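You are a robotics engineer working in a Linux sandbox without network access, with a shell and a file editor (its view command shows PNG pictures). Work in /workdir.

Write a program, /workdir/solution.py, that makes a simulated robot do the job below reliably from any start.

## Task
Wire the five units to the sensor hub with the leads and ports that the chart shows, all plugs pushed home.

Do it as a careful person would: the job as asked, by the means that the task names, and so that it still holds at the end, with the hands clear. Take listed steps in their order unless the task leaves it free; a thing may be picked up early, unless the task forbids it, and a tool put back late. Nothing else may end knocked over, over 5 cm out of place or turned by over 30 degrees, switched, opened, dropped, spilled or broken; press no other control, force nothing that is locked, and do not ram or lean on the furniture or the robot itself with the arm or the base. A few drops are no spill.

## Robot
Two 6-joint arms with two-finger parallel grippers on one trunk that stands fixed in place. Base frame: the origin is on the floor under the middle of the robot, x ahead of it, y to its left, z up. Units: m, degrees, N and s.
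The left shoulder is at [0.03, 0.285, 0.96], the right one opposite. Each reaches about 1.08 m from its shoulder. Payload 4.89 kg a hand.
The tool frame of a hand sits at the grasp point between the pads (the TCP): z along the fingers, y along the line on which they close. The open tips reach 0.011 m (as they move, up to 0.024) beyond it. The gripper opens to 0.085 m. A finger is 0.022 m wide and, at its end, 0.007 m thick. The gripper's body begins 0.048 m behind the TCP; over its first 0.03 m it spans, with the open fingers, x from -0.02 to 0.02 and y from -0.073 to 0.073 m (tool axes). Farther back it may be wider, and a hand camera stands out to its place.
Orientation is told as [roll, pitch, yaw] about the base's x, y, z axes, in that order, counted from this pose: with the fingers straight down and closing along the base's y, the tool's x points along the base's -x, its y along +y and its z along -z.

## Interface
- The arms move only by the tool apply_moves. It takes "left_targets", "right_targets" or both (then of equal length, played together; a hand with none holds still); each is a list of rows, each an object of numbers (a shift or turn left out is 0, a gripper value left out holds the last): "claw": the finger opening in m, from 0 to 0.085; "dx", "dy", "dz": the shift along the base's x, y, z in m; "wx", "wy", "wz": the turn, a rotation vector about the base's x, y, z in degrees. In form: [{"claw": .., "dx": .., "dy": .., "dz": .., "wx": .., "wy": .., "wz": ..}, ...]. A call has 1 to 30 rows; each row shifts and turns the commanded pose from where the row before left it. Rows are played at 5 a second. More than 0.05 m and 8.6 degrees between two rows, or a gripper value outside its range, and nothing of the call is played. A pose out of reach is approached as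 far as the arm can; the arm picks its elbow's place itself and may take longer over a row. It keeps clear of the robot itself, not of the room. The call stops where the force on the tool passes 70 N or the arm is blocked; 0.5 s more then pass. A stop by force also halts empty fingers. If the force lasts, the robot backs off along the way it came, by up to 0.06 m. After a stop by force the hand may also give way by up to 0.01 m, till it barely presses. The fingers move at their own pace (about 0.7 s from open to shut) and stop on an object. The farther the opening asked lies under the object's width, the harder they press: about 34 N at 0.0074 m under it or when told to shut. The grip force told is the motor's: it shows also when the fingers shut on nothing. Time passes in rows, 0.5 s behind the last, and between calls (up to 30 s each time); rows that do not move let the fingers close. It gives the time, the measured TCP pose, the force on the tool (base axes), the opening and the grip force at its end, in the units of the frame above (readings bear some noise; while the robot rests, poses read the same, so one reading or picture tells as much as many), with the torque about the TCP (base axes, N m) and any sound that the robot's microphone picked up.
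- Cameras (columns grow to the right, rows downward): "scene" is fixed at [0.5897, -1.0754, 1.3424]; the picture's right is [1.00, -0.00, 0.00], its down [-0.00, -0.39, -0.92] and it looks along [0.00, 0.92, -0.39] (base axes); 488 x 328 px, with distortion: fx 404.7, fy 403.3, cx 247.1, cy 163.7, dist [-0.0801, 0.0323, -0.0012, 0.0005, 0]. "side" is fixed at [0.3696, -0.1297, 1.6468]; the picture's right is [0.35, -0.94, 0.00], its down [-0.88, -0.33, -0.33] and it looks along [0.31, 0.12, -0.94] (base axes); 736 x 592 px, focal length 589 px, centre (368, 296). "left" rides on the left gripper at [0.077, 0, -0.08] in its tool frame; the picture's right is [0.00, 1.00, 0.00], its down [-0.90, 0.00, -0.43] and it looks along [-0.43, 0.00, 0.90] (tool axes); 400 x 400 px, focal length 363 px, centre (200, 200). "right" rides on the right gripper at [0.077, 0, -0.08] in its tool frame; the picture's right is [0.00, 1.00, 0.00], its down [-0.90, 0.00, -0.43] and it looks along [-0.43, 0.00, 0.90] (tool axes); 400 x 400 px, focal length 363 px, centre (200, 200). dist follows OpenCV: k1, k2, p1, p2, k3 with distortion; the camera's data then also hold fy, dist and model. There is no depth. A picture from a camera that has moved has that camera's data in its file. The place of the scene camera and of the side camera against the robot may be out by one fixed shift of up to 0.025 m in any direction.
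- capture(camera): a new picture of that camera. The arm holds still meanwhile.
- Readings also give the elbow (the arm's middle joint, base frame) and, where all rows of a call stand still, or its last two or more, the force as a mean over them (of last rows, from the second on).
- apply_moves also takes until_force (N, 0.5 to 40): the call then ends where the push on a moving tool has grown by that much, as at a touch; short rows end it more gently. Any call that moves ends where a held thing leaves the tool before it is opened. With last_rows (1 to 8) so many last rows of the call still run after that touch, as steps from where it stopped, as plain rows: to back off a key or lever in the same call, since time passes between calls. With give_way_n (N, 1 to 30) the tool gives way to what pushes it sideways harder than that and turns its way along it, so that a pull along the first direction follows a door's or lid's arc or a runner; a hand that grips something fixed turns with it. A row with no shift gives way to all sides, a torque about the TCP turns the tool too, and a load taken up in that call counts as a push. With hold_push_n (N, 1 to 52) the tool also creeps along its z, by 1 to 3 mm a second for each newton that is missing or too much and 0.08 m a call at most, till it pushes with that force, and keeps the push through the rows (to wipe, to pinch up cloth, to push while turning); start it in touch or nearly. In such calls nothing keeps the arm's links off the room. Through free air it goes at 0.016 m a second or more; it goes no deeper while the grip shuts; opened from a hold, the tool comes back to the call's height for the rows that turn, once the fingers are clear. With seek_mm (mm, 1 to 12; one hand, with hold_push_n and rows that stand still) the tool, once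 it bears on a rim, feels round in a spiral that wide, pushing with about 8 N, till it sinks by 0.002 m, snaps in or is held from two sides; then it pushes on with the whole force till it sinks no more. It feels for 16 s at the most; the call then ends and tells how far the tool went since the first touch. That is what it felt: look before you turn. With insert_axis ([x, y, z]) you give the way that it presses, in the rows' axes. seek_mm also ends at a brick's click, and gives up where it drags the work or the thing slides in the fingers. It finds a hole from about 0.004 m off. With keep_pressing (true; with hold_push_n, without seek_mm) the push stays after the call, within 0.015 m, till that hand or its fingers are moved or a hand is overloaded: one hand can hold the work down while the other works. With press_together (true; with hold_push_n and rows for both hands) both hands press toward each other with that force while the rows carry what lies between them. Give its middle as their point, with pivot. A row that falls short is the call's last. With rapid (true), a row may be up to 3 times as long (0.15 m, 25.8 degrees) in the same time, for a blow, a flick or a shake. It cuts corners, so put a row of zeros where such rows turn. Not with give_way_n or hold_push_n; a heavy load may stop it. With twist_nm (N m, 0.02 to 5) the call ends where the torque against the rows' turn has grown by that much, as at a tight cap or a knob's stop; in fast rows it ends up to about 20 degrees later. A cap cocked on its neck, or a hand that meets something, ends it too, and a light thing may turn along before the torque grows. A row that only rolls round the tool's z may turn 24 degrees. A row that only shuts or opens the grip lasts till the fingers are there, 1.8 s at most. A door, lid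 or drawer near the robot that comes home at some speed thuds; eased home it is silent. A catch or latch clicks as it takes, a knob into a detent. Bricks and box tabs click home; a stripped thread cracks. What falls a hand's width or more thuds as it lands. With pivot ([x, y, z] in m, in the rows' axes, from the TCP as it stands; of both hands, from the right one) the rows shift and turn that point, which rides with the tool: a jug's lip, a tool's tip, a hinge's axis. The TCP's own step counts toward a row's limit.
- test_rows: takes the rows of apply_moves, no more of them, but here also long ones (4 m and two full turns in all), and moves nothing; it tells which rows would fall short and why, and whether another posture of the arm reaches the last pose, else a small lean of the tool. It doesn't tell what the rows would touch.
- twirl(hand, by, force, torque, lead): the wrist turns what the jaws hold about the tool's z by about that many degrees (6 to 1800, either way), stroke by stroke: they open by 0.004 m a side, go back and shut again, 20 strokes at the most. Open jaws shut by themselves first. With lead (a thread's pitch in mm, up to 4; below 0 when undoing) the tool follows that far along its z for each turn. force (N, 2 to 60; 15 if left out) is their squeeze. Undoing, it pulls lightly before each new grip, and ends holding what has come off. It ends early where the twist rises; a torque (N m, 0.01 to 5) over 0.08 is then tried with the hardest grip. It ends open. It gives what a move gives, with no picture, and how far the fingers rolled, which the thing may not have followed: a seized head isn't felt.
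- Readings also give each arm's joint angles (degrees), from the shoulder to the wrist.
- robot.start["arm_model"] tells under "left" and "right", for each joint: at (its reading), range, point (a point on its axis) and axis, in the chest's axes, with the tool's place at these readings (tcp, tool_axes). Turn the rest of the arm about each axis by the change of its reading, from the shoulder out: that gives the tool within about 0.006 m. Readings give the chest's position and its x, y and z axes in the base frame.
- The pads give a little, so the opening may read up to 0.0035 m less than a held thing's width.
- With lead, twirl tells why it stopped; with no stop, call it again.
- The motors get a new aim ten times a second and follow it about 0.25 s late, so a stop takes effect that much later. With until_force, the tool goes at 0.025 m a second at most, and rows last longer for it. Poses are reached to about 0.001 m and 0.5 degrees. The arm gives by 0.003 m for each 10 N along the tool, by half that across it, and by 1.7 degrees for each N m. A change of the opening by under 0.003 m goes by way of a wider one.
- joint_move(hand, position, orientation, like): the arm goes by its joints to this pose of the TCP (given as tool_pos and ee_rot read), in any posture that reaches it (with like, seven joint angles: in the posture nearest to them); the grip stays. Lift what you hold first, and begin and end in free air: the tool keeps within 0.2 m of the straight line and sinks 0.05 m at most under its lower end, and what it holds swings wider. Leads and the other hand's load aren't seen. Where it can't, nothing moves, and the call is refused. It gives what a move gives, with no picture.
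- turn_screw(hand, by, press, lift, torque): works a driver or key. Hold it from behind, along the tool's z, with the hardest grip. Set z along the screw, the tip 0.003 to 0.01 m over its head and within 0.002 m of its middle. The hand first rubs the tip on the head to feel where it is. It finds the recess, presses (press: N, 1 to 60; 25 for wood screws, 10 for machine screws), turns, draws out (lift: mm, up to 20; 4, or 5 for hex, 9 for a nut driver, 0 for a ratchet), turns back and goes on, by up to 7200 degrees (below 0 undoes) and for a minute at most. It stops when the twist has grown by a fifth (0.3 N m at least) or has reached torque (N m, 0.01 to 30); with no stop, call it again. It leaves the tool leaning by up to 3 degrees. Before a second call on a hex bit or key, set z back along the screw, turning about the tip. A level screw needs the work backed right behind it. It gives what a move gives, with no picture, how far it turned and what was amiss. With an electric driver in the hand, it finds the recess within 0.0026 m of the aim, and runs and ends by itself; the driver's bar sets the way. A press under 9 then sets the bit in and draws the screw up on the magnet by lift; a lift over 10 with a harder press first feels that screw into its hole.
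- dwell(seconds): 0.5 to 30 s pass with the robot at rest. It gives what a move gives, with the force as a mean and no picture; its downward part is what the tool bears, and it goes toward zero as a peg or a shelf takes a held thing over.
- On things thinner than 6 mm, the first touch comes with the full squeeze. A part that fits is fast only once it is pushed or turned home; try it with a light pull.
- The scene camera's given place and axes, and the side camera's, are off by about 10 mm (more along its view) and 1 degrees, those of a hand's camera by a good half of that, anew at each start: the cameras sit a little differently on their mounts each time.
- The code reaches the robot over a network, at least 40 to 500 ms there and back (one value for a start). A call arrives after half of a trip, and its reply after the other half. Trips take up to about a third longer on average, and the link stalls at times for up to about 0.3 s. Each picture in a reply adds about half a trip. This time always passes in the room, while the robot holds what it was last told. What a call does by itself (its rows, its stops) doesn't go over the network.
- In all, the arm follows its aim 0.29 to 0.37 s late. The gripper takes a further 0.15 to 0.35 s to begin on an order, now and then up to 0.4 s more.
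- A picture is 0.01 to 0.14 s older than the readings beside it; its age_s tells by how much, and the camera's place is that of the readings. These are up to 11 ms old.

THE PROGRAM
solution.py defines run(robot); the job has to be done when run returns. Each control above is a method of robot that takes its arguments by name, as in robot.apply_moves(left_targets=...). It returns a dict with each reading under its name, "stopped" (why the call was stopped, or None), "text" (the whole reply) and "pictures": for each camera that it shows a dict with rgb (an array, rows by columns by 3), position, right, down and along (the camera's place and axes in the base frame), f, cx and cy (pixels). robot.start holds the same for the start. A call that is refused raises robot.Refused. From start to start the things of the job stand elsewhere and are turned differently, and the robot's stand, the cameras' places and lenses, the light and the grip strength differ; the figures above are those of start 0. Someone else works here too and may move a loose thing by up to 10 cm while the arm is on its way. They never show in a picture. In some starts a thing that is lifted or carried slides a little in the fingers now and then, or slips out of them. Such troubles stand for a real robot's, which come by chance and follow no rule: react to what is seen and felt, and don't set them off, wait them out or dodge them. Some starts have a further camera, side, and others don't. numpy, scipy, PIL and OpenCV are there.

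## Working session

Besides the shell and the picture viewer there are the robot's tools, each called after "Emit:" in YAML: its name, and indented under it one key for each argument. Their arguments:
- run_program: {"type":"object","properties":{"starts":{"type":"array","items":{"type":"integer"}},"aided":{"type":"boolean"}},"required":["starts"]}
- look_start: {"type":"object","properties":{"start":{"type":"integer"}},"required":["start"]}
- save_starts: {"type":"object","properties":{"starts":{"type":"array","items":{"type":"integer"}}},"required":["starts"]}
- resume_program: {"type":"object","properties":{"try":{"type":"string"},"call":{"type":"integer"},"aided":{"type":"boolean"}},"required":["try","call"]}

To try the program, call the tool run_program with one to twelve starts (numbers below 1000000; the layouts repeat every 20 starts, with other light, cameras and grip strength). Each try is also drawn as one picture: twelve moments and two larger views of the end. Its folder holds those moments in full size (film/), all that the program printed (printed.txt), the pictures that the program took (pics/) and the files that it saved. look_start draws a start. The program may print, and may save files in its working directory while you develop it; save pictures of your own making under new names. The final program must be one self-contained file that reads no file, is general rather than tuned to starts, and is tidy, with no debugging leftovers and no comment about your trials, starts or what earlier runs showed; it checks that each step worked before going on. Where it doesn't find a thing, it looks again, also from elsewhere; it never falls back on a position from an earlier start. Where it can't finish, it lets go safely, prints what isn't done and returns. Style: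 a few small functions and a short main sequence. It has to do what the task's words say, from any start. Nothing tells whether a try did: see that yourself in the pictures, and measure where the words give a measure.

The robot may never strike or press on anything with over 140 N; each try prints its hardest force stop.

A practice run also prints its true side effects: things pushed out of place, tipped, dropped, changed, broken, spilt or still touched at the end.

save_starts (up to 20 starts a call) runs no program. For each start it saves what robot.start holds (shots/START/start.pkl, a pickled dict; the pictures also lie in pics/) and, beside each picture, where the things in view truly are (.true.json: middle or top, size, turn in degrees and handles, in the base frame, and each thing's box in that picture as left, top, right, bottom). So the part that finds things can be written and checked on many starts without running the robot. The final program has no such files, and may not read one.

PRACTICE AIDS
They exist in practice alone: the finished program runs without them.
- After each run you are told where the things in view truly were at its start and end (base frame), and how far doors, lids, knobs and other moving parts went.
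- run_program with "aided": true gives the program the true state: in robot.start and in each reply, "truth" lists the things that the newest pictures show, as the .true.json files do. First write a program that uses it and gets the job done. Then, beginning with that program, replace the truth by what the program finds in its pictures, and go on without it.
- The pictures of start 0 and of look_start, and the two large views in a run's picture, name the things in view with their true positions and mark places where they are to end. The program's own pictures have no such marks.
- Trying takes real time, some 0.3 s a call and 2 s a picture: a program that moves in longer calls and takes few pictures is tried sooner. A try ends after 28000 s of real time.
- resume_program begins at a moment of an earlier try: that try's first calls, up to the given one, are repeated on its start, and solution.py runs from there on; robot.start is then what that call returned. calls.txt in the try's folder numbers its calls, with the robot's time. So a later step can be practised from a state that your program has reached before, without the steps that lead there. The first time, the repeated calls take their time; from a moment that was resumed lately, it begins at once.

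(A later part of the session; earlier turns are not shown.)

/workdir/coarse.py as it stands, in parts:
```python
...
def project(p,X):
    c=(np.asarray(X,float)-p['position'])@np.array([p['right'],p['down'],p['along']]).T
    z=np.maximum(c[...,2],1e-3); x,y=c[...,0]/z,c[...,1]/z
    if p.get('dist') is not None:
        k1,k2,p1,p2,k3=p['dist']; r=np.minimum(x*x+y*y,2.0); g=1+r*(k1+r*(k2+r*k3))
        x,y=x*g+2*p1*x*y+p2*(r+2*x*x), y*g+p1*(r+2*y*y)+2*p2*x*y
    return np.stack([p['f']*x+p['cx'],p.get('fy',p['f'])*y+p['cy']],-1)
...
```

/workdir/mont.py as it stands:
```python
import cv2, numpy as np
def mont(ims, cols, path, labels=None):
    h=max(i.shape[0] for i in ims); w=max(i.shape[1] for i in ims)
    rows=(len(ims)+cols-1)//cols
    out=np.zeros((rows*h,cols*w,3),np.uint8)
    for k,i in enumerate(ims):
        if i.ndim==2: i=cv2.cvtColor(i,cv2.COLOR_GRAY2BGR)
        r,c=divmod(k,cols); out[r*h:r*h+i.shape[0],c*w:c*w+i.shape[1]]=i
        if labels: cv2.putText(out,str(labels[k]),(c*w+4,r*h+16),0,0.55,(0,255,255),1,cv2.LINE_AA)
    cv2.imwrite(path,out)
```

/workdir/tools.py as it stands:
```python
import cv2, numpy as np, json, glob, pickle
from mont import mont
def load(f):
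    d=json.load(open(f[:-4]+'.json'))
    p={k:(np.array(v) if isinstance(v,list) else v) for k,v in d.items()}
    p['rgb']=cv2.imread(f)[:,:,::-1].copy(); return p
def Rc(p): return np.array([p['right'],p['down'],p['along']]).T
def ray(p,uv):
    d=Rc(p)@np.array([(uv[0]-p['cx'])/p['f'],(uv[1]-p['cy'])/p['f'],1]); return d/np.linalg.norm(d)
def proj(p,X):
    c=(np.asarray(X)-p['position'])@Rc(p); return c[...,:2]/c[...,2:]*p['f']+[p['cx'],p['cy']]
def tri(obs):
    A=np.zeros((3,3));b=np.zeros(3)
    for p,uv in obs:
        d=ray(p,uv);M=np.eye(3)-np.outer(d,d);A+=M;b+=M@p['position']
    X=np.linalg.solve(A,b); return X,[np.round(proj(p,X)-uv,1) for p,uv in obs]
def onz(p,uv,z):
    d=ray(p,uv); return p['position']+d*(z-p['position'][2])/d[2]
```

Emit:
run_program:
  starts: [0,4,6,7,13,17,18,8]

```text
start 0: the program ran to its end; ended at 63 s after 43 calls; force stops 0; side effects: none; picture: runs/003_start0/film.png
truly, at the start (base frame, m): green lead middle [0.422, 0.099, 0.743]; green plug middle [0.498, 0.175, 0.747], turned -59.0 degrees; green plug middle [0.525, 0.128, 0.747], turned -59.0 degrees; red lead middle [0.529, 0.006, 0.744]; red plug middle [0.573, 0.113, 0.747], turned -31.0 degrees; red plug middle [0.598, 0.073, 0.748], turned -26.0 degrees; white lead middle [0.778, -0.264, 0.743]; white plug middle [0.797, -0.158, 0.747], turned -24.0 degrees; white plug middle [0.846, -0.18, 0.747], turned -24.0 degrees; blue lead middle [0.621, -0.13, 0.743]; blue plug middle [0.707, -0.066, 0.747], turned -68.0 degrees; blue plug middle [0.727, -0.116, 0.747], turned -68.0 degrees; yellow lead middle [0.605, -0.015, 0.744]; yellow plug middle [0.682, 0.058, 0.747], turned -60.0 degrees; yellow plug middle [0.709, 0.012, 0.747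], turned -62.0 degrees; wiring chart middle [0.895, 0.218, 0.873], turned -46.0 degrees
truly, at the end (base frame, m): green lead middle [0.422, 0.099, 0.743]; green plug middle [0.498, 0.175, 0.747], turned -59.0 degrees; green plug middle [0.525, 0.128, 0.747], turned -59.0 degrees; red lead middle [0.529, 0.006, 0.744]; red plug middle [0.573, 0.113, 0.747], turned -31.0 degrees; red plug middle [0.598, 0.073, 0.748], turned -26.0 degrees; white lead middle [0.778, -0.264, 0.743]; white plug middle [0.797, -0.158, 0.747], turned -24.0 degrees; white plug middle [0.846, -0.18, 0.747], turned -24.0 degrees; blue lead middle [0.621, -0.13, 0.743]; blue plug middle [0.707, -0.066, 0.747], turned -68.0 degrees; blue plug middle [0.727, -0.116, 0.747], turned -68.0 degrees; yellow lead middle [0.605, -0.015, 0.744]; yellow plug middle [0.682, 0.058, 0.747], turned -60.0 degrees; yellow plug middle [0.709, 0.012, 0.747], turned -62.0 degrees; teal t-shirt middle [1.054, -0.393, 0.77]
0.18179679 [0.73327173 0.12142138 0.78      ] 48.00000000000001

start 4: the program ran to its end; ended at 53 s after 43 calls; force stops 0; side effects: none; picture: runs/003_start4/film.png
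truly, at the start (base frame, m): green lead middle [0.418, 0.073, 0.743]; green plug middle [0.492, 0.15, 0.747], turned -58.0 degrees; green plug middle [0.521, 0.104, 0.747], turned -58.0 degrees; red lead middle [0.521, -0.048, 0.744]; red plug middle [0.54, 0.058, 0.747], turned -24.0 degrees; red plug middle [0.584, 0.037, 0.747], turned -22.0 degrees; white lead middle [0.697, -0.31, 0.743]; white plug middle [0.715, -0.204, 0.747], turned -24.0 degrees; white plug middle [0.764, -0.226, 0.747], turned -24.0 degrees; blue lead middle [0.718, -0.16, 0.743]; blue plug middle [0.765, -0.083, 0.747], turned -24.0 degrees; blue plug middle [0.815, -0.105, 0.747], turned -24.0 degrees; yellow lead middle [0.573, -0.061, 0.744]; yellow plug middle [0.647, 0.016, 0.747], turned -59.0 degrees; yellow plug middle [0.675, -0.03, 0.747], turned -58.0 degrees; wiring chart middle [0.862, 0.185, 0.873], turned -42.0 degrees
truly, at the end (base frame, m): green lead middle [0.418, 0.073, 0.743]; green plug middle [0.492, 0.15, 0.747], turned -58.0 degrees; green plug middle [0.521, 0.104, 0.747], turned -58.0 degrees; red lead middle [0.521, -0.048, 0.744]; red plug middle [0.54, 0.058, 0.747], turned -24.0 degrees; red plug middle [0.584, 0.037, 0.747], turned -22.0 degrees; white lead middle [0.697, -0.31, 0.743]; white plug middle [0.715, -0.204, 0.747], turned -24.0 degrees; white plug middle [0.764, -0.226, 0.747], turned -24.0 degrees; blue lead middle [0.718, -0.16, 0.743]; blue plug middle [0.765, -0.083, 0.747], turned -24.0 degrees; blue plug middle [0.815, -0.105, 0.747], turned -24.0 degrees; yellow lead middle [0.573, -0.061, 0.744]; yellow plug middle [0.647, 0.016, 0.747], turned -59.0 degrees; yellow plug middle [0.675, -0.03, 0.747], turned -58.0 degrees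; teal t-shirt middle [1.019, -0.429, 0.77]
0.20375521 [0.70263354 0.0720165  0.78      ] 46.0
move None [-0.0033  0.0015  0.001 ] [35.7, 17.7, 0.0, 83.3, 91.0, 91.6, -10.3]
move None [ 0.0031  0.0012 -0.0021] [41.3, 34.2, 0.0, 88.8, 122.7, 90.2, -4.7]
move None [ 0.0004  0.0042 -0.0033] [10.5, 42.2, 0.0, 74.7, 116.9, 90.2, -35.4]
move None [-0.0016 -0.0038  0.0007] [5.6, 45.5, 0.0, 68.1, 113.9, 89.7, -40.4]

start 6: the program ran to its end; ended at 55 s after 43 calls; force stops 0; side effects: none; picture: runs/003_start6/film.png
truly, at the start (base frame, m): green lead middle [0.434, 0.033, 0.743]; green plug middle [0.508, 0.112, 0.747], turned -57.0 degrees; green plug middle [0.537, 0.066, 0.747], turned -57.0 degrees; red lead middle [0.515, -0.058, 0.743]; red plug middle [0.592, 0.017, 0.747], turned -60.0 degrees; red plug middle [0.619, -0.03, 0.747], turned -60.0 degrees; white lead middle [0.686, -0.286, 0.743]; white plug middle [0.777, -0.229, 0.747], turned -72.0 degrees; white plug middle [0.793, -0.28, 0.747], turned -72.0 degrees; blue lead middle [0.728, -0.226, 0.749]; blue plug middle [0.759, -0.126, 0.747], turned -31.0 degrees; blue plug middle [0.805, -0.154, 0.747], turned -31.0 degrees; yellow lead middle [0.642, -0.15, 0.743]; yellow plug middle [0.681, -0.05, 0.747], turned -36.0 degrees; yellow plug middle [0.725, -0.082, 0.747], turned -36.0 degrees; wiring chart middle [0.858, 0.111, 0.873], turned -44.0 degrees
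truly, at the end (base frame, m): green lead middle [0.434, 0.033, 0.743]; green plug middle [0.508, 0.112, 0.747], turned -57.0 degrees; green plug middle [0.537, 0.066, 0.747], turned -57.0 degrees; red lead middle [0.515, -0.058, 0.743]; red plug middle [0.592, 0.017, 0.747], turned -60.0 degrees; red plug middle [0.619, -0.03, 0.747], turned -60.0 degrees; white lead middle [0.686, -0.286, 0.743]; white plug middle [0.777, -0.229, 0.747], turned -72.0 degrees; white plug middle [0.793, -0.28, 0.747], turned -72.0 degrees; blue lead middle [0.728, -0.226, 0.749]; blue plug middle [0.759, -0.126, 0.747], turned -31.0 degrees; blue plug middle [0.805, -0.154, 0.747], turned -31.0 degrees; yellow lead middle [0.642, -0.15, 0.743]; yellow plug middle [0.681, -0.05, 0.747], turned -36.0 degrees; yellow plug middle [0.725, -0.082, 0.747], turned -36.0 degrees; teal t-shirt middle [1.019, -0.5, 0.77]
0.16448689 [0.71142138 0.02327173 0.78      ] 42.0

start 7: the program ran to its end; ended at 56 s after 43 calls; force stops 0; side effects: none; picture: runs/003_start7/film.png
truly, at the start (base frame, m): green lead middle [0.457, 0.162, 0.743]; green plug middle [0.529, 0.241, 0.747], turned -57.0 degrees; green plug middle [0.559, 0.196, 0.747], turned -57.0 degrees; red lead middle [0.546, 0.009, 0.744]; red plug middle [0.563, 0.12, 0.747], turned -22.0 degrees; red plug middle [0.607, 0.089, 0.747], turned -18.0 degrees; white lead middle [0.802, -0.271, 0.743]; white plug middle [0.827, -0.167, 0.747], turned -28.0 degrees; white plug middle [0.875, -0.192, 0.747], turned -28.0 degrees; blue lead middle [0.688, -0.093, 0.743]; blue plug middle [0.76, -0.014, 0.747], turned -57.0 degrees; blue plug middle [0.789, -0.059, 0.747], turned -57.0 degrees; yellow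 lead middle [0.63, -0.006, 0.744]; yellow plug middle [0.705, 0.07, 0.747], turned -57.0 degrees; yellow plug middle [0.733, 0.024, 0.747], turned -61.0 degrees; wiring chart middle [0.905, 0.225, 0.873], turned -45.0 degrees
truly, at the end (base frame, m): green lead middle [0.457, 0.162, 0.743]; green plug middle [0.529, 0.241, 0.747], turned -57.0 degrees; green plug middle [0.559, 0.196, 0.747], turned -57.0 degrees; red lead middle [0.546, 0.009, 0.744]; red plug middle [0.563, 0.12, 0.747], turned -22.0 degrees; red plug middle [0.607, 0.089, 0.747], turned -18.0 degrees; white lead middle [0.802, -0.271, 0.743]; white plug middle [0.827, -0.167, 0.747], turned -28.0 degrees; white plug middle [0.875, -0.192, 0.747], turned -28.0 degrees; blue lead middle [0.688, -0.093, 0.743]; blue plug middle [0.76, -0.014, 0.747], turned -57.0 degrees; blue plug middle [0.789, -0.059, 0.747], turned -57.0 degrees; yellow lead middle [0.63, -0.006, 0.744]; yellow plug middle [0.705, 0.07, 0.747], turned -57.0 degrees; yellow plug middle [0.733, 0.024, 0.747], turned -61.0 degrees; teal t-shirt middle [1.054, -0.393, 0.77]
0.1310371 [0.73393031 0.11084889 0.78      ] 50.0

start 13: the program ran to its end; ended at 58 s after 43 calls; force stops 0; side effects: none; picture: runs/003_start13/film.png
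truly, at the start (base frame, m): green lead middle [0.5, 0.035, 0.746]; green plug middle [0.489, 0.141, 0.747], turned -9.0 degrees; green plug middle [0.547, 0.134, 0.748], turned -14.0 degrees; red lead middle [0.514, 0.051, 0.76]; red plug middle [0.594, 0.114, 0.747], turned -98.0 degrees; red plug middle [0.619, 0.068, 0.748], turned 8.0 degrees; white lead middle [0.846, -0.222, 0.743]; white plug middle [0.859, -0.115, 0.747], turned -22.0 degrees; white plug middle [0.909, -0.135, 0.747], turned -22.0 degrees; blue lead middle [0.724, -0.187, 0.743]; blue plug middle [0.732, -0.081, 0.747], turned -19.0 degrees; blue plug middle [0.783, -0.099, 0.747], turned -19.0 degrees; yellow lead middle [0.686, -0.072, 0.743]; yellow plug middle [0.72, 0.029, 0.747], turned -34.0 degrees; yellow plug middle [0.765, -0.001, 0.747], turned -34.0 degrees; wiring chart middle [0.9, 0.221, 0.873], turned -45.0 degrees
truly, at the end (base frame, m): green lead middle [0.5, 0.035, 0.746]; green plug middle [0.489, 0.141, 0.747], turned -9.0 degrees; green plug middle [0.547, 0.134, 0.748], turned -14.0 degrees; red lead middle [0.514, 0.051, 0.76]; red plug middle [0.594, 0.114, 0.747], turned -98.0 degrees; red plug middle [0.619, 0.068, 0.748], turned 8.0 degrees; white lead middle [0.846, -0.222, 0.743]; white plug middle [0.859, -0.115, 0.747], turned -22.0 degrees; white plug middle [0.909, -0.135, 0.747], turned -22.0 degrees; blue lead middle [0.724, -0.187, 0.743]; blue plug middle [0.732, -0.081, 0.747], turned -19.0 degrees; blue plug middle [0.783, -0.099, 0.747], turned -19.0 degrees; yellow lead middle [0.686, -0.072, 0.743]; yellow plug middle [0.72, 0.029, 0.747], turned -34.0 degrees; yellow plug middle [0.765, -0.001, 0.747], turned -34.0 degrees; teal t-shirt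 middle [1.054, -0.393, 0.77]
0.25500208 [0.73327173 0.10142138 0.78      ] 48.00000000000001
move None [-0.0015  0.0035  0.0019] [16.7, 40.3, 0.0, 85.9, 156.2, 89.4, -0.9]
move None [ 0.0035 -0.0011 -0.0007] [9.7, 36.6, 0.0, 55.8, 84.4, 96.0, -38.1]

start 17: the program ran to its end; ended at 63 s after 43 calls; force stops 0; side effects: none; picture: runs/003_start17/film.png
truly, at the start (base frame, m): green lead middle [0.438, -0.002, 0.743]; green plug middle [0.506, 0.081, 0.747], turned -53.0 degrees; green plug middle [0.538, 0.038, 0.747], turned -53.0 degrees; red lead middle [0.611, -0.127, 0.743]; red plug middle [0.614, -0.021, 0.747], turned -12.0 degrees; red plug middle [0.667, -0.033, 0.747], turned -12.0 degrees; white lead middle [0.749, -0.354, 0.743]; white plug middle [0.839, -0.296, 0.747], turned -72.0 degrees; white plug middle [0.856, -0.347, 0.747], turned -72.0 degrees; blue lead middle [0.742, -0.236, 0.743]; blue plug middle [0.794, -0.142, 0.747], turned -43.0 degrees; blue plug middle [0.833, -0.179, 0.747], turned -43.0 degrees; yellow lead middle [0.651, -0.219, 0.743]; yellow plug middle [0.653, -0.112, 0.747], turned -16.0 degrees; yellow plug middle [0.705, -0.127, 0.747], turned -16.0 degrees; wiring chart middle [0.9, 0.08, 0.873], turned -45.0 degrees
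truly, at the end (base frame, m): green lead middle [0.438, -0.002, 0.743]; green plug middle [0.506, 0.081, 0.747], turned -53.0 degrees; green plug middle [0.538, 0.038, 0.747], turned -53.0 degrees; red lead middle [0.611, -0.127, 0.743]; red plug middle [0.614, -0.021, 0.747], turned -12.0 degrees; red plug middle [0.667, -0.033, 0.747], turned -12.0 degrees; white lead middle [0.749, -0.354, 0.743]; white plug middle [0.839, -0.296, 0.747], turned -72.0 degrees; white plug middle [0.856, -0.347, 0.747], turned -72.0 degrees; blue lead middle [0.742, -0.236, 0.743]; blue plug middle [0.794, -0.142, 0.747], turned -43.0 degrees; blue plug middle [0.833, -0.179, 0.747], turned -43.0 degrees; yellow lead middle [0.651, -0.219, 0.743]; yellow plug middle [0.653, -0.112, 0.747], turned -16.0 degrees; yellow plug middle [0.705, -0.127, 0.747], turned -16.0 degrees; teal t-shirt middle [1.054, -0.535, 0.77]
0.1982526 [ 0.74263354 -0.0179835   0.78      ] 46.0

start 18: the program ran to its end; ended at 53 s after 43 calls; force stops 0; side effects: none; picture: runs/003_start18/film.png
truly, at the start (base frame, m): green lead middle [0.454, -0.193, 0.743]; green plug middle [0.49, -0.093, 0.747], turned -37.0 degrees; green plug middle [0.555, -0.139, 0.747], turned -51.0 degrees; red lead middle [0.553, -0.136, 0.744]; red plug middle [0.574, -0.031, 0.747], turned -26.0 degrees; red plug middle [0.619, -0.053, 0.747], turned -23.0 degrees; white lead middle [0.738, -0.417, 0.743]; white plug middle [0.759, -0.312, 0.747], turned -25.0 degrees; white plug middle [0.807, -0.335, 0.747], turned -25.0 degrees; blue lead middle [0.634, -0.255, 0.743]; blue plug middle [0.724, -0.199, 0.747], turned -72.0 degrees; blue plug middle [0.743, -0.25, 0.747], turned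 -73.0 degrees; yellow lead middle [0.577, -0.212, 0.744]; yellow plug middle [0.657, -0.134, 0.747], turned -55.0 degrees; yellow plug middle [0.67, -0.176, 0.747], turned -52.0 degrees; wiring chart middle [0.865, 0.044, 0.873], turned -45.0 degrees
truly, at the end (base frame, m): green lead middle [0.454, -0.193, 0.743]; green plug middle [0.49, -0.093, 0.747], turned -37.0 degrees; green plug middle [0.555, -0.139, 0.747], turned -51.0 degrees; red lead middle [0.553, -0.136, 0.744]; red plug middle [0.574, -0.031, 0.747], turned -26.0 degrees; red plug middle [0.619, -0.053, 0.747], turned -23.0 degrees; white lead middle [0.738, -0.417, 0.743]; white plug middle [0.759, -0.312, 0.747], turned -25.0 degrees; white plug middle [0.807, -0.335, 0.747], turned -25.0 degrees; blue lead middle [0.634, -0.255, 0.743]; blue plug middle [0.724, -0.199, 0.747], turned -72.0 degrees; blue plug middle [0.743, -0.25, 0.747], turned -73.0 degrees; yellow lead middle [0.577, -0.212, 0.744]; yellow plug middle [0.657, -0.134, 0.747], turned -55.0 degrees; yellow plug middle [0.67, -0.176, 0.747], turned -52.0 degrees; teal t-shirt middle [1.019, -0.57, 0.77]
0.055080585 [ 0.7120165  -0.05736646  0.78      ] 44.0

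start 8: the program ran to its end; ended at 66 s after 43 calls; force stops 0; side effects: none; picture: runs/003_start8/film.png
truly, at the start (base frame, m): green lead middle [0.459, -0.151, 0.743]; green plug middle [0.519, -0.062, 0.747], turned -48.0 degrees; green plug middle [0.555, -0.102, 0.747], turned -48.0 degrees; red lead middle [0.571, -0.076, 0.743]; red plug middle [0.605, 0.026, 0.747], turned -33.0 degrees; red plug middle [0.65, -0.003, 0.747], turned -33.0 degrees; white lead middle [0.714, -0.404, 0.743]; white plug middle [0.77, -0.312, 0.747], turned -45.0 degrees; white plug middle [0.807, -0.35, 0.747], turned -45.0 degrees; blue lead middle [0.672, -0.319, 0.743]; blue plug middle [0.717, -0.222, 0.747], turned -39.0 degrees; blue plug middle [0.759, -0.256, 0.747], turned -39.0 degrees; yellow lead middle [0.594, -0.158, 0.743]; yellow plug middle [0.688, -0.101, 0.747], turned -83.0 degrees; yellow plug middle [0.695, -0.155, 0.747], turned -83.0 degrees; wiring chart middle [0.9, 0.08, 0.873], turned -45.0 degrees
truly, at the end (base frame, m): green lead middle [0.459, -0.151, 0.743]; green plug middle [0.519, -0.062, 0.747], turned -48.0 degrees; green plug middle [0.555, -0.102, 0.747], turned -48.0 degrees; red lead middle [0.571, -0.076, 0.743]; red plug middle [0.605, 0.026, 0.747], turned -33.0 degrees; red plug middle [0.65, -0.003, 0.747], turned -33.0 degrees; white lead middle [0.714, -0.404, 0.743]; white plug middle [0.77, -0.312, 0.747], turned -45.0 degrees; white plug middle [0.807, -0.35, 0.747], turned -45.0 degrees; blue lead middle [0.672, -0.319, 0.743]; blue plug middle [0.717, -0.222, 0.747], turned -39.0 degrees; blue plug middle [0.759, -0.256, 0.747], turned -39.0 degrees; yellow lead middle [0.594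, -0.158, 0.743]; yellow plug middle [0.688, -0.101, 0.747], turned -83.0 degrees; yellow plug middle [0.695, -0.155, 0.747], turned -83.0 degrees; teal t-shirt middle [1.054, -0.535, 0.77]
move None [-0.0012 -0.0045  0.0001] [3.9, 5.3, 0.0, 75.7, 88.3, 83.0, -43.5]
0.19911623 [ 0.75142138 -0.00672827  0.78      ] 42.0
move None [ 0.0018  0.004  -0.0005] [1.2, 0.1, 0.0, 112.2, 140.1, 67.9, -35.3]
move None [ 0.0003  0.0017 -0.0031] [-3.1, 41.2, 0.0, 78.7, 128.1, 61.2, -73.1]
move None [ 0.0021  0.0016 -0.004 ] [1.3, 30.2, 0.0, 66.5, 89.0, 96.2, -40.2]
move None [ 0.005  -0.0004  0.0005] [25.3, 32.5, 0.0, 91.3, 124.0, 89.8, -16.7]
move None [-0.0013  0.0043  0.0005] [3.8, 42.6, 0.0, 73.3, 115.8, 89.8, -38.3]
```

```bash
cd /workdir; cat runs/003_start8/calls.txt | head -12; python3 -c "
from tools import *
np.set_printoptions(precision=4,suppress=True)
L=pickle.load(open('runs/003_start8/log.pkl','rb'))['log']
for p in L[:12]:
    t,R=p['tool']; print(p['tag'],R.T@(p['position']-t),p['age_s'])
mont([p['rgb'][:,:,::-1] for p in L[:20]],5,'v/a.png')
"
```

```text
1 4.2 s apply_moves
2 7.3 s apply_moves
3 7.7 s capture
4 10.0 s apply_moves
5 10.4 s capture
6 13.4 s apply_moves
7 13.8 s capture
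8 16.2 s apply_moves
9 16.6 s capture
10 19.9 s apply_moves
11 20.2 s capture
12 22.5 s apply_moves
over [ 0.078   0.0003 -0.0802] 0.083
chart [ 0.0774  0.0004 -0.0802] 0.096
ports [ 0.0773  0.0002 -0.0802] 0.086
ports [ 0.0772  0.0007 -0.0801] 0.089
ports [ 0.0773 -0.     -0.0803] 0.089
ports [ 0.0774  0.0001 -0.0803] 0.092
ports [ 0.077   0.0005 -0.08  ] 0.107
ports [ 0.0773  0.     -0.0805] 0.109
ports [ 0.0769  0.0006 -0.0802] 0.111
ports [ 0.0774 -0.0003 -0.0802] 0.101
ports [ 0.0772  0.0003 -0.0801] 0.114
ports [ 0.0775 -0.0001 -0.0801] 0.093
```

View /workdir/v/a.png

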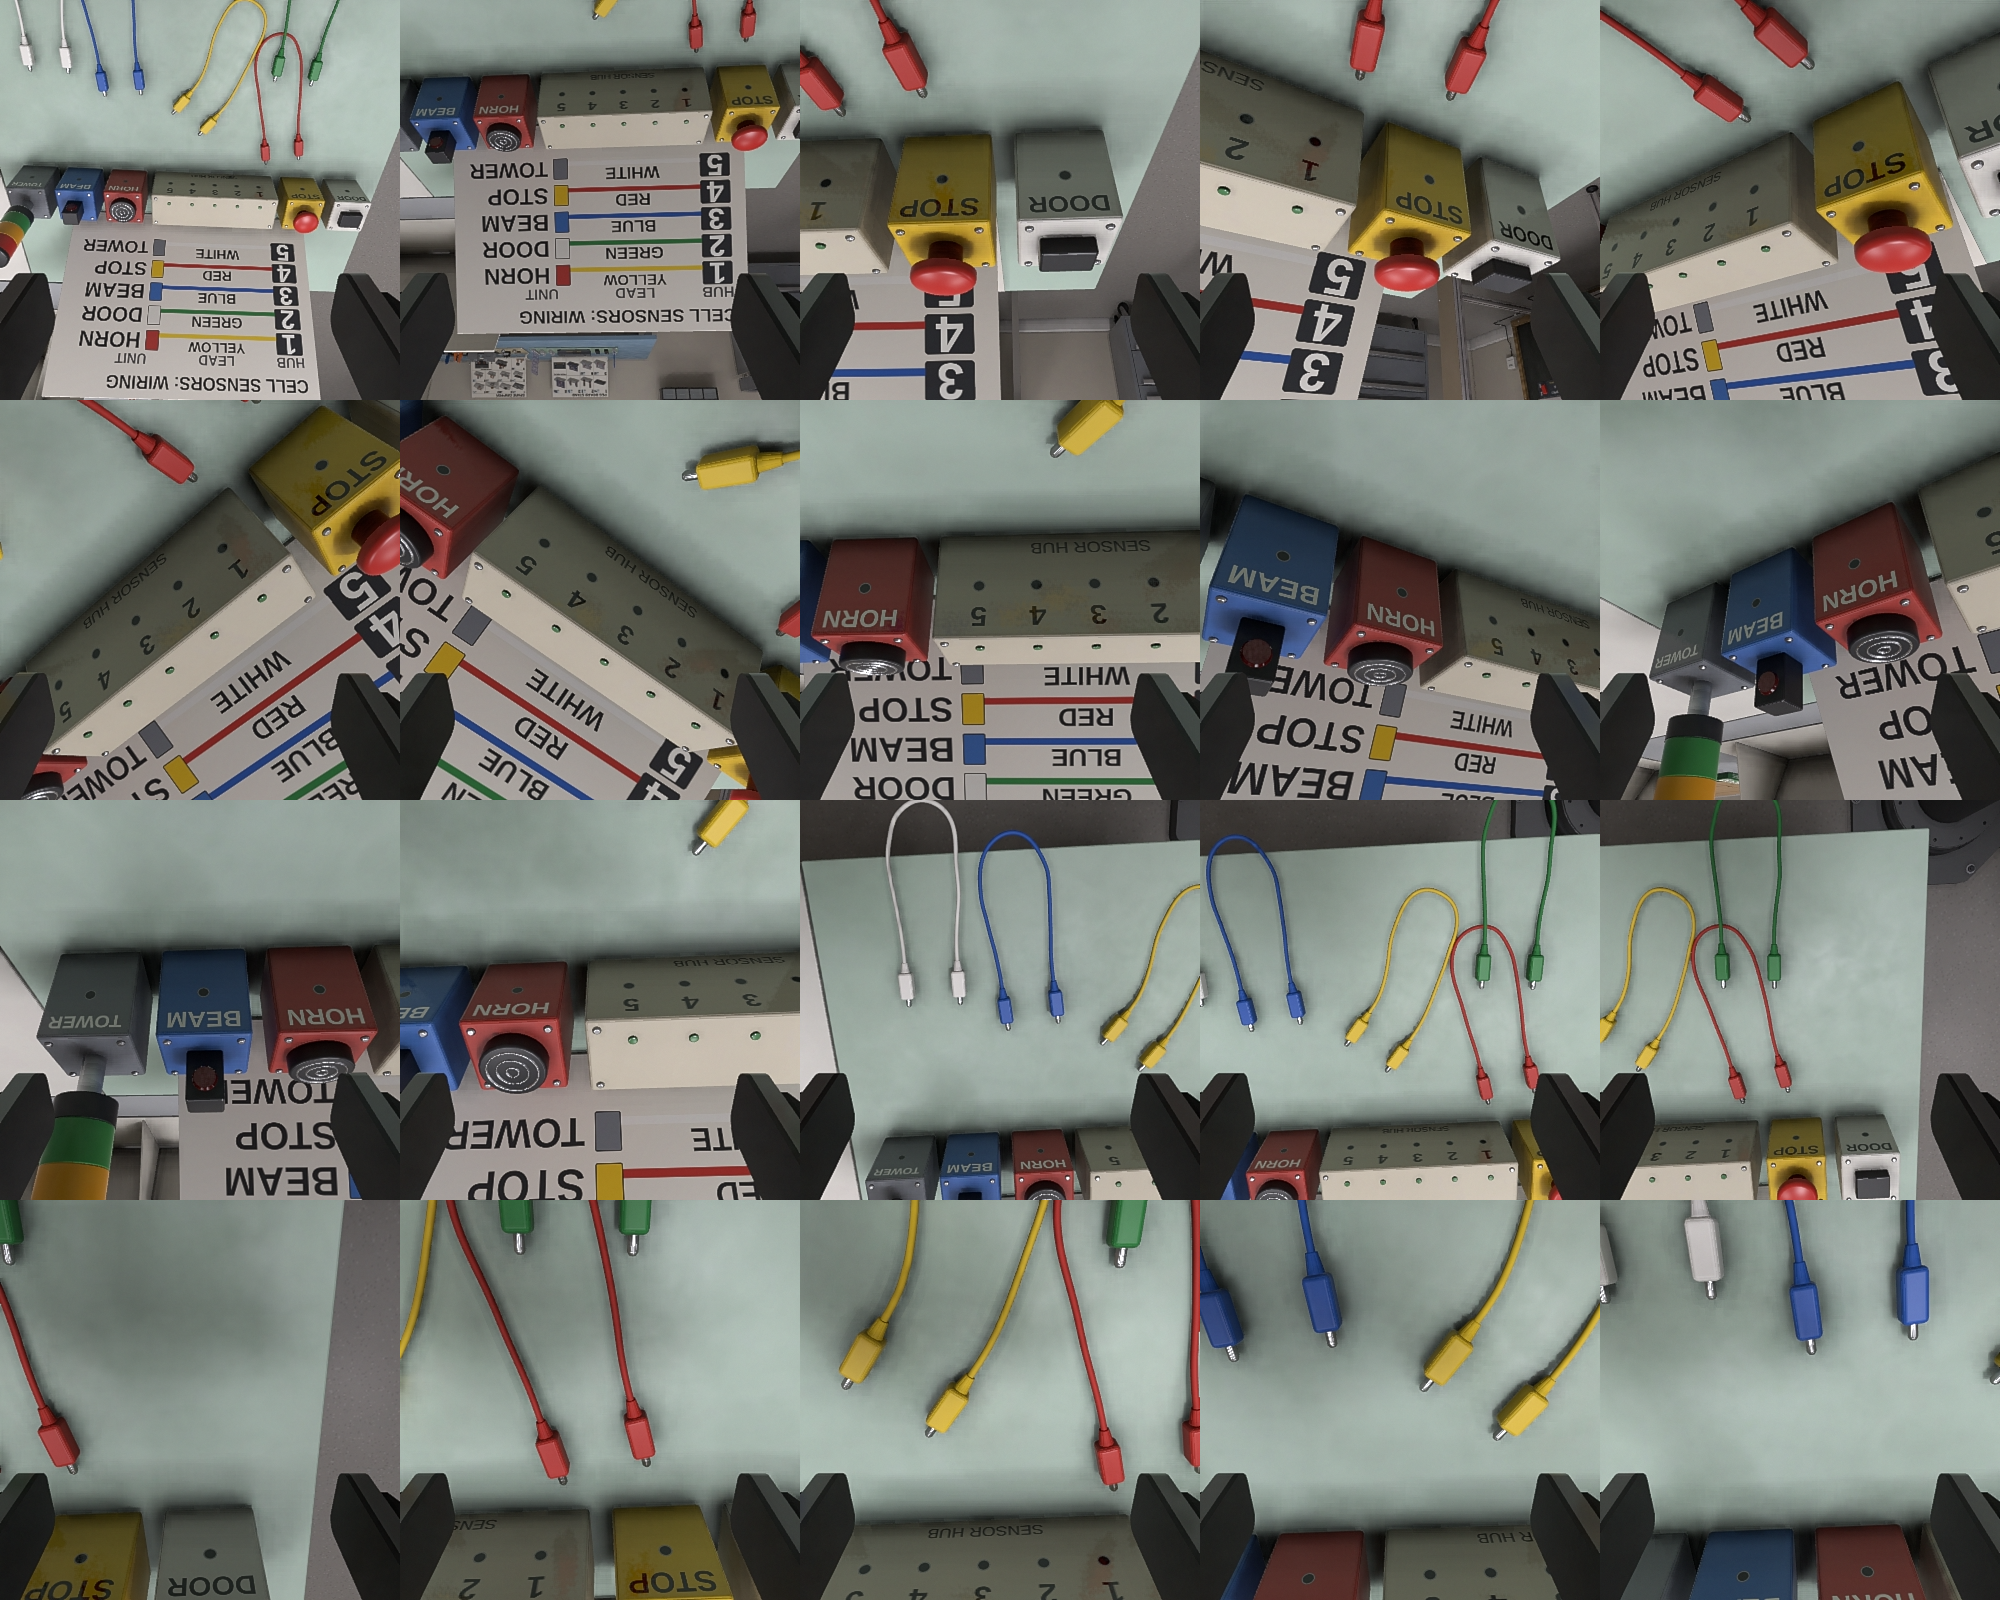

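```bash
cd /workdir; cat > ba.py <<'E'
from tools import *
from coarse import project
from scipy.spatial.transform import Rotation as Rot
from scipy.optimize import least_squares
from scipy import ndimage as ndi
np.set_printoptions(precision=4,suppress=True,linewidth=160)
Z=np.array([0,0,1.])
def frame(a):
    n=np.array([np.cos(np.radians(a)),np.sin(np.radians(a)),0]); return np.array([n[1],-n[0],0]),n
def sample(p,X,img=None):
    uv=project(p,X).astype(np.float32)
    return cv2.remap(p['rgb'].astype(np.float32) if img is None else img,uv[...,0],uv[...,1],cv2.INTER_CUBIC,borderValue=(np.nan,)*3)
def holes(p,c,a,step=0.0004):
    u,n=frame(a)
    us=np.arange(-0.36,0.42,step); zs=np.arange(-0.05,0.05,step)
    G=c+us[None,:,None]*u+zs[:,None,None]*Z
    im=sample(p,G); ok=np.isfinite(im[...,0])
    g=np.log(np.nan_to_num(im).clip(0).sum(-1)+15)
    s=ndi.gaussian_filter(g,0.0008/step)
    r=0.0046/step
    ring=np.array([np.roll(s,(int(round(r*np.sin(t))),int(round(r*np.cos(t)))),(0,1)) for t in np.arange(12)*np.pi/6])
    r=0.0012/step
    core=np.array([np.roll(s,(int(round(r*np.sin(t))),int(round(r*np.cos(t)))),(0,1)) for t in np.arange(6)*np.pi/3])
    sc=ring.min(0)-core.max(0)
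    sc[~ndi.binary_erosion(ok,iterations=15)]=0
    out=[]
    yy,xx=np.mgrid[-12:13,-12:13]; rr=np.hypot(xx,yy)
    for i,j in zip(*np.nonzero((sc>0.08)&(sc==ndi.maximum_filter(sc,15)))):
        y,x=float(i),float(j)
        for _ in range(3):
            w=cv2.getRectSubPix(g.astype(np.float32),(25,25),(x,y))
            lo=np.median(w[rr<4]); hi=np.median(w[(rr>9.5)&(rr<12)])
            m=np.clip(((hi-w)/(hi-lo)-0.3)/0.4,0,1)*(rr<9.5)
            x+=(m*xx).sum()/m.sum(); y+=(m*yy).sum()/m.sum()
        X=c+(us[0]+x*step)*u+(zs[0]+y*step)*Z
        out.append((project(p,X),sc[i,j],2*np.sqrt(m.sum()/np.pi)*step))
    return out
def corrected(p,d):
    R=Rc(p); R2=R@Rot.from_rotvec(d[3:6]).as_matrix()
    q=dict(p,position=p['position']+R@d[:3],right=R2[:,0],down=R2[:,1],along=R2[:,2])
    if len(d)>6: q['f']=p['f']*(1+d[6])
    return q
def tracks(P,H,tol):
    O=np.array([p['position'] for p,h in zip(P,H) for _ in h]); D=np.array([ray(p,x[0]) for p,h in zip(P,H) for x in h])
    V=np.array([k for k,h in enumerate(H) for _ in h]); U=np.array([x[0] for h in H for x in h])
    cand=[]
    for i in range(len(V)):
        for j in range(i):
            if V[i]==V[j] or D[i]@D[j]>0.97: continue
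            t=np.linalg.lstsq(np.c_[D[i],-D[j]],O[j]-O[i],rcond=None)[0]
            A,B=O[i]+t[0]*D[i],O[j]+t[1]*D[j]
            if np.linalg.norm(A-B)<tol and 0.12<min(t) and max(t)<0.45: cand.append((A+B)/2)
    cand=np.array(cand); free=np.ones(len(V),bool); out=[]
    dist=np.linalg.norm(np.cross(cand[:,None]-O[None],D[None]),axis=-1)
    while True:
        w=np.clip(1-(dist/tol)**2,0,1)*free
        s=sum(w[:,V==k].max(1) for k in set(V)); b=np.argmax(s)
        if s[b]<2.05: break
        ids=[np.flatnonzero(V==k)[np.argmax(w[b,V==k])] for k in set(V) if w[b,V==k].max()>0]
        free[ids]=False; out.append((cand[b],[(V[i],U[i]) for i in ids]))
    return out
def adjust(P,T,nd=6):
    def res(x):
        Q=[corrected(p,x[:nd]) for p in P]; X=x[nd:].reshape(-1,3)
        return np.concatenate([project(Q[k],X[i])-uv for i,(_,ob) in enumerate(T) for k,uv in ob]+[x[:3]/0.02,x[3:nd]/0.04])
    s=least_squares(res,np.r_[np.zeros(nd),np.concatenate([t[0] for t in T])],loss='soft_l1',f_scale=0.4,x_scale=0.001)
    return s.x[:nd],s.x[nd:].reshape(-1,3),s
if __name__=='__main__':
  for k in [0,4,6,7,8,13,17,18]:
    L=pickle.load(open(f'runs/003_start{k}/log.pkl','rb')); c,a=L['c'],L['a']; u,n=frame(a)
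    P=[p for p in L['log'] if p['tag']=='ports']
    H=[holes(p,c,a) for p in P]
    T=tracks(P,H,0.008)
    T=[t for t in T if abs((t[0]-c)@n)<0.04 and abs(t[0][2]-0.775)<0.012]
    d,X,s=adjust(P,T)
    cov=np.sqrt(np.diag(np.linalg.inv(s.jac.T@s.jac)))[:6]*np.std(s.fun)
    print(k,[len(h) for h in H],len(T),'d',d[:3]*1000,np.degrees(d[3:6]),'rms',np.std(s.fun).round(2),'sd',cov[:3]*1000)
    o=np.argsort((X-c)@u); X=X[o]
    if len(X)==10:
        uu=X[6]-X[2]; uu[2]=0; uu/=np.linalg.norm(uu); nn=np.array([-uu[1],uu[0],0]); m=X[2:7].mean(0)
        print('  u',np.round((X-m)@uu*1000,1),'\n  n',np.round((X-m)@nn*1000,1),'\n  z',np.round(X[:,2]*1000,1),[len(T[i][1]) for i in o],np.degrees(np.arctan2(nn[1],nn[0])))
        pickle.dump(dict(d=d,X=X,u=uu,n=nn),open(f'v/cal{k}.pkl','wb'))
    else: print(np.c_[(X-c)@u,(X-c)@n,X[:,2]])
E
time python3 ba.py
```

```text
0 [3, 6, 10, 12, 12, 12, 11, 8, 7, 10] 8 d [ 2.1209  4.1961 -7.6887] [ 0.2166 -0.4028 -0.0694] rms 0.11 sd [0.1094 0.1408 0.0658]
[[-0.1344  0.0083  0.7799]
 [-0.0615  0.0047  0.7798]
 [-0.0255  0.0027  0.7798]
 [ 0.0104  0.0008  0.7798]
 [ 0.0464 -0.001   0.7798]
 [ 0.0824 -0.003   0.7798]
 [ 0.1553 -0.0067  0.7798]
 [ 0.2302 -0.0107  0.7799]]
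4 [3, 6, 7, 12, 9, 11, 10, 5, 6, 7] 8 d [ 4.5365 -2.1972 -4.8654] [-0.335   0.1296 -0.2828] rms 0.19 sd [0.2128 0.317  0.1371]
[[-0.1483  0.0108  0.7798]
 [-0.0753  0.0095  0.78  ]
 [-0.0394  0.0088  0.7801]
 [-0.0033  0.0081  0.7801]
 [ 0.0327  0.0075  0.7801]
 [ 0.0687  0.0068  0.7802]
 [ 0.1417  0.0056  0.7801]
 [ 0.2166  0.0046  0.7799]]
6 [8, 6, 13, 13, 12, 10, 10, 7, 8, 13] 8 d [-2.8762  0.9053 -5.9059] [0.6451 0.4835 0.0491] rms 0.18 sd [0.1846 0.2733 0.1169]
[[-0.1375 -0.0221  0.7797]
 [-0.0647 -0.0181  0.7797]
 [-0.0287 -0.0163  0.7798]
 [ 0.0072 -0.0143  0.7798]
 [ 0.0432 -0.0124  0.7797]
 [ 0.0792 -0.0105  0.7797]
 [ 0.152  -0.0065  0.7795]
 [ 0.2269 -0.0027  0.7794]]
7 [3, 6, 8, 8, 10, 11, 11, 6, 6, 8] 8 d [ 2.9484 -0.0432  7.2318] [-0.1451 -0.4265 -0.1929] rms 0.14 sd [0.1421 0.1981 0.0984]
[[-0.1413  0.0212  0.7798]
 [-0.0685  0.0146  0.78  ]
 [-0.0327  0.0114  0.7799]
 [ 0.0032  0.0082  0.78  ]
 [ 0.0391  0.0051  0.7799]
 [ 0.0749  0.002   0.78  ]
 [ 0.1476 -0.0041  0.7799]
 [ 0.2224 -0.0107  0.7799]]
8 [9, 8, 13, 14, 13, 11, 11, 10, 5, 12] 8 d [2.5447 2.289  5.2206] [ 0.63    0.1017 -0.2284] rms 0.18 sd [0.1751 0.2826 0.1094]
[[-0.138  -0.029   0.7802]
 [-0.0652 -0.025   0.78  ]
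 [-0.0291 -0.023   0.78  ]
 [ 0.0068 -0.0213  0.78  ]
 [ 0.0427 -0.0194  0.7801]
 [ 0.0787 -0.0176  0.78  ]
 [ 0.1516 -0.0136  0.78  ]
 [ 0.2265 -0.0097  0.7801]]
13 [6, 4, 7, 7, 12, 10, 12, 5, 7, 8] 8 d [-1.9313  3.5161  2.2451] [-0.7235  0.2527  0.3232] rms 0.18 sd [0.2029 0.325  0.1247]
[[-0.1481  0.024   0.7804]
 [-0.0751  0.0202  0.7805]
 [-0.0392  0.0181  0.7806]
 [-0.0032  0.0164  0.7805]
 [ 0.0328  0.0144  0.7805]
 [ 0.0688  0.0125  0.7805]
 [ 0.1417  0.0088  0.7805]
 [ 0.2166  0.0046  0.7806]]
17 [5, 8, 10, 12, 14, 11, 13, 8, 7, 11] 8 d [-1.2639  0.6797 -9.4907] [-0.2746 -0.065   0.4112] rms 0.16 sd [0.1765 0.2526 0.1112]
[[-0.1409 -0.0044  0.78  ]
 [-0.0678 -0.0055  0.7799]
 [-0.0319 -0.0061  0.7799]
 [ 0.0041 -0.0068  0.7799]
 [ 0.0401 -0.0074  0.78  ]
 [ 0.0761 -0.0081  0.78  ]
 [ 0.1492 -0.0094  0.7801]
 [ 0.2242 -0.0108  0.7802]]
18 [7, 7, 13, 13, 13, 10, 11, 7, 6, 10] 8 d [0.7622 5.9674 5.8164] [-0.5241  0.7547  0.1381] rms 0.17 sd [0.181  0.2591 0.1178]
[[-0.1462 -0.0101  0.7794]
 [-0.0733 -0.0088  0.7794]
 [-0.0374 -0.0081  0.7793]
 [-0.0014 -0.0075  0.7793]
 [ 0.0346 -0.0069  0.7792]
 [ 0.0706 -0.0062  0.7791]
 [ 0.1437 -0.0048  0.779 ]
 [ 0.2187 -0.0037  0.7791]]
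real	0m22.993s
user	0m22.717s
sys	0m0.956s
```

```bash
cd /workdir; cat > m1.py <<'E'
from ba import *
d=pickle.load(open('v/cal0.pkl','rb'))['d']
L=pickle.load(open('runs/003_start0/log.pkl','rb'))['log']
P=[corrected(load(f'runs/002_start0/pics/{k:03d}_right.png'),d) for k in [18,21]]+[corrected(L[17],d),corrected(L[18],d)]
ims=[]
c=np.array([0.709,0.012,0.747]); a=np.radians(28); e=np.array([np.cos(a),np.sin(a),0]); s=np.array([-e[1],e[0],0])
for p in P:
    for z in (0,0.006):
        g=np.arange(-0.035,0.035,0.0001); h=np.arange(-0.016,0.016,0.0001)
        im=np.nan_to_num(sample(p,c+z*Z+g[None,:,None]*e-h[:,None,None]*s)).clip(0,255).astype(np.uint8)[:,:,::-1].copy()
        for t in range(0,700,50): cv2.line(im,(t,0),(t,12 if t%100==50 else 5),(0,0,255))
        for t in range(10,320,50): cv2.line(im,(0,t),(8,t),(0,0,255))
        ims.append(im)
mont(ims,2,'v/a.png')
E
python3 m1.py
```

```text
Traceback (most recent call last):
  File "/workdir/m1.py", line 2, in <module>
    d=pickle.load(open('v/cal0.pkl','rb'))['d']
                  ~~~~^^^^^^^^^^^^^^^^^^^
FileNotFoundError: [Errno 2] No such file or directory: 'v/cal0.pkl'
```

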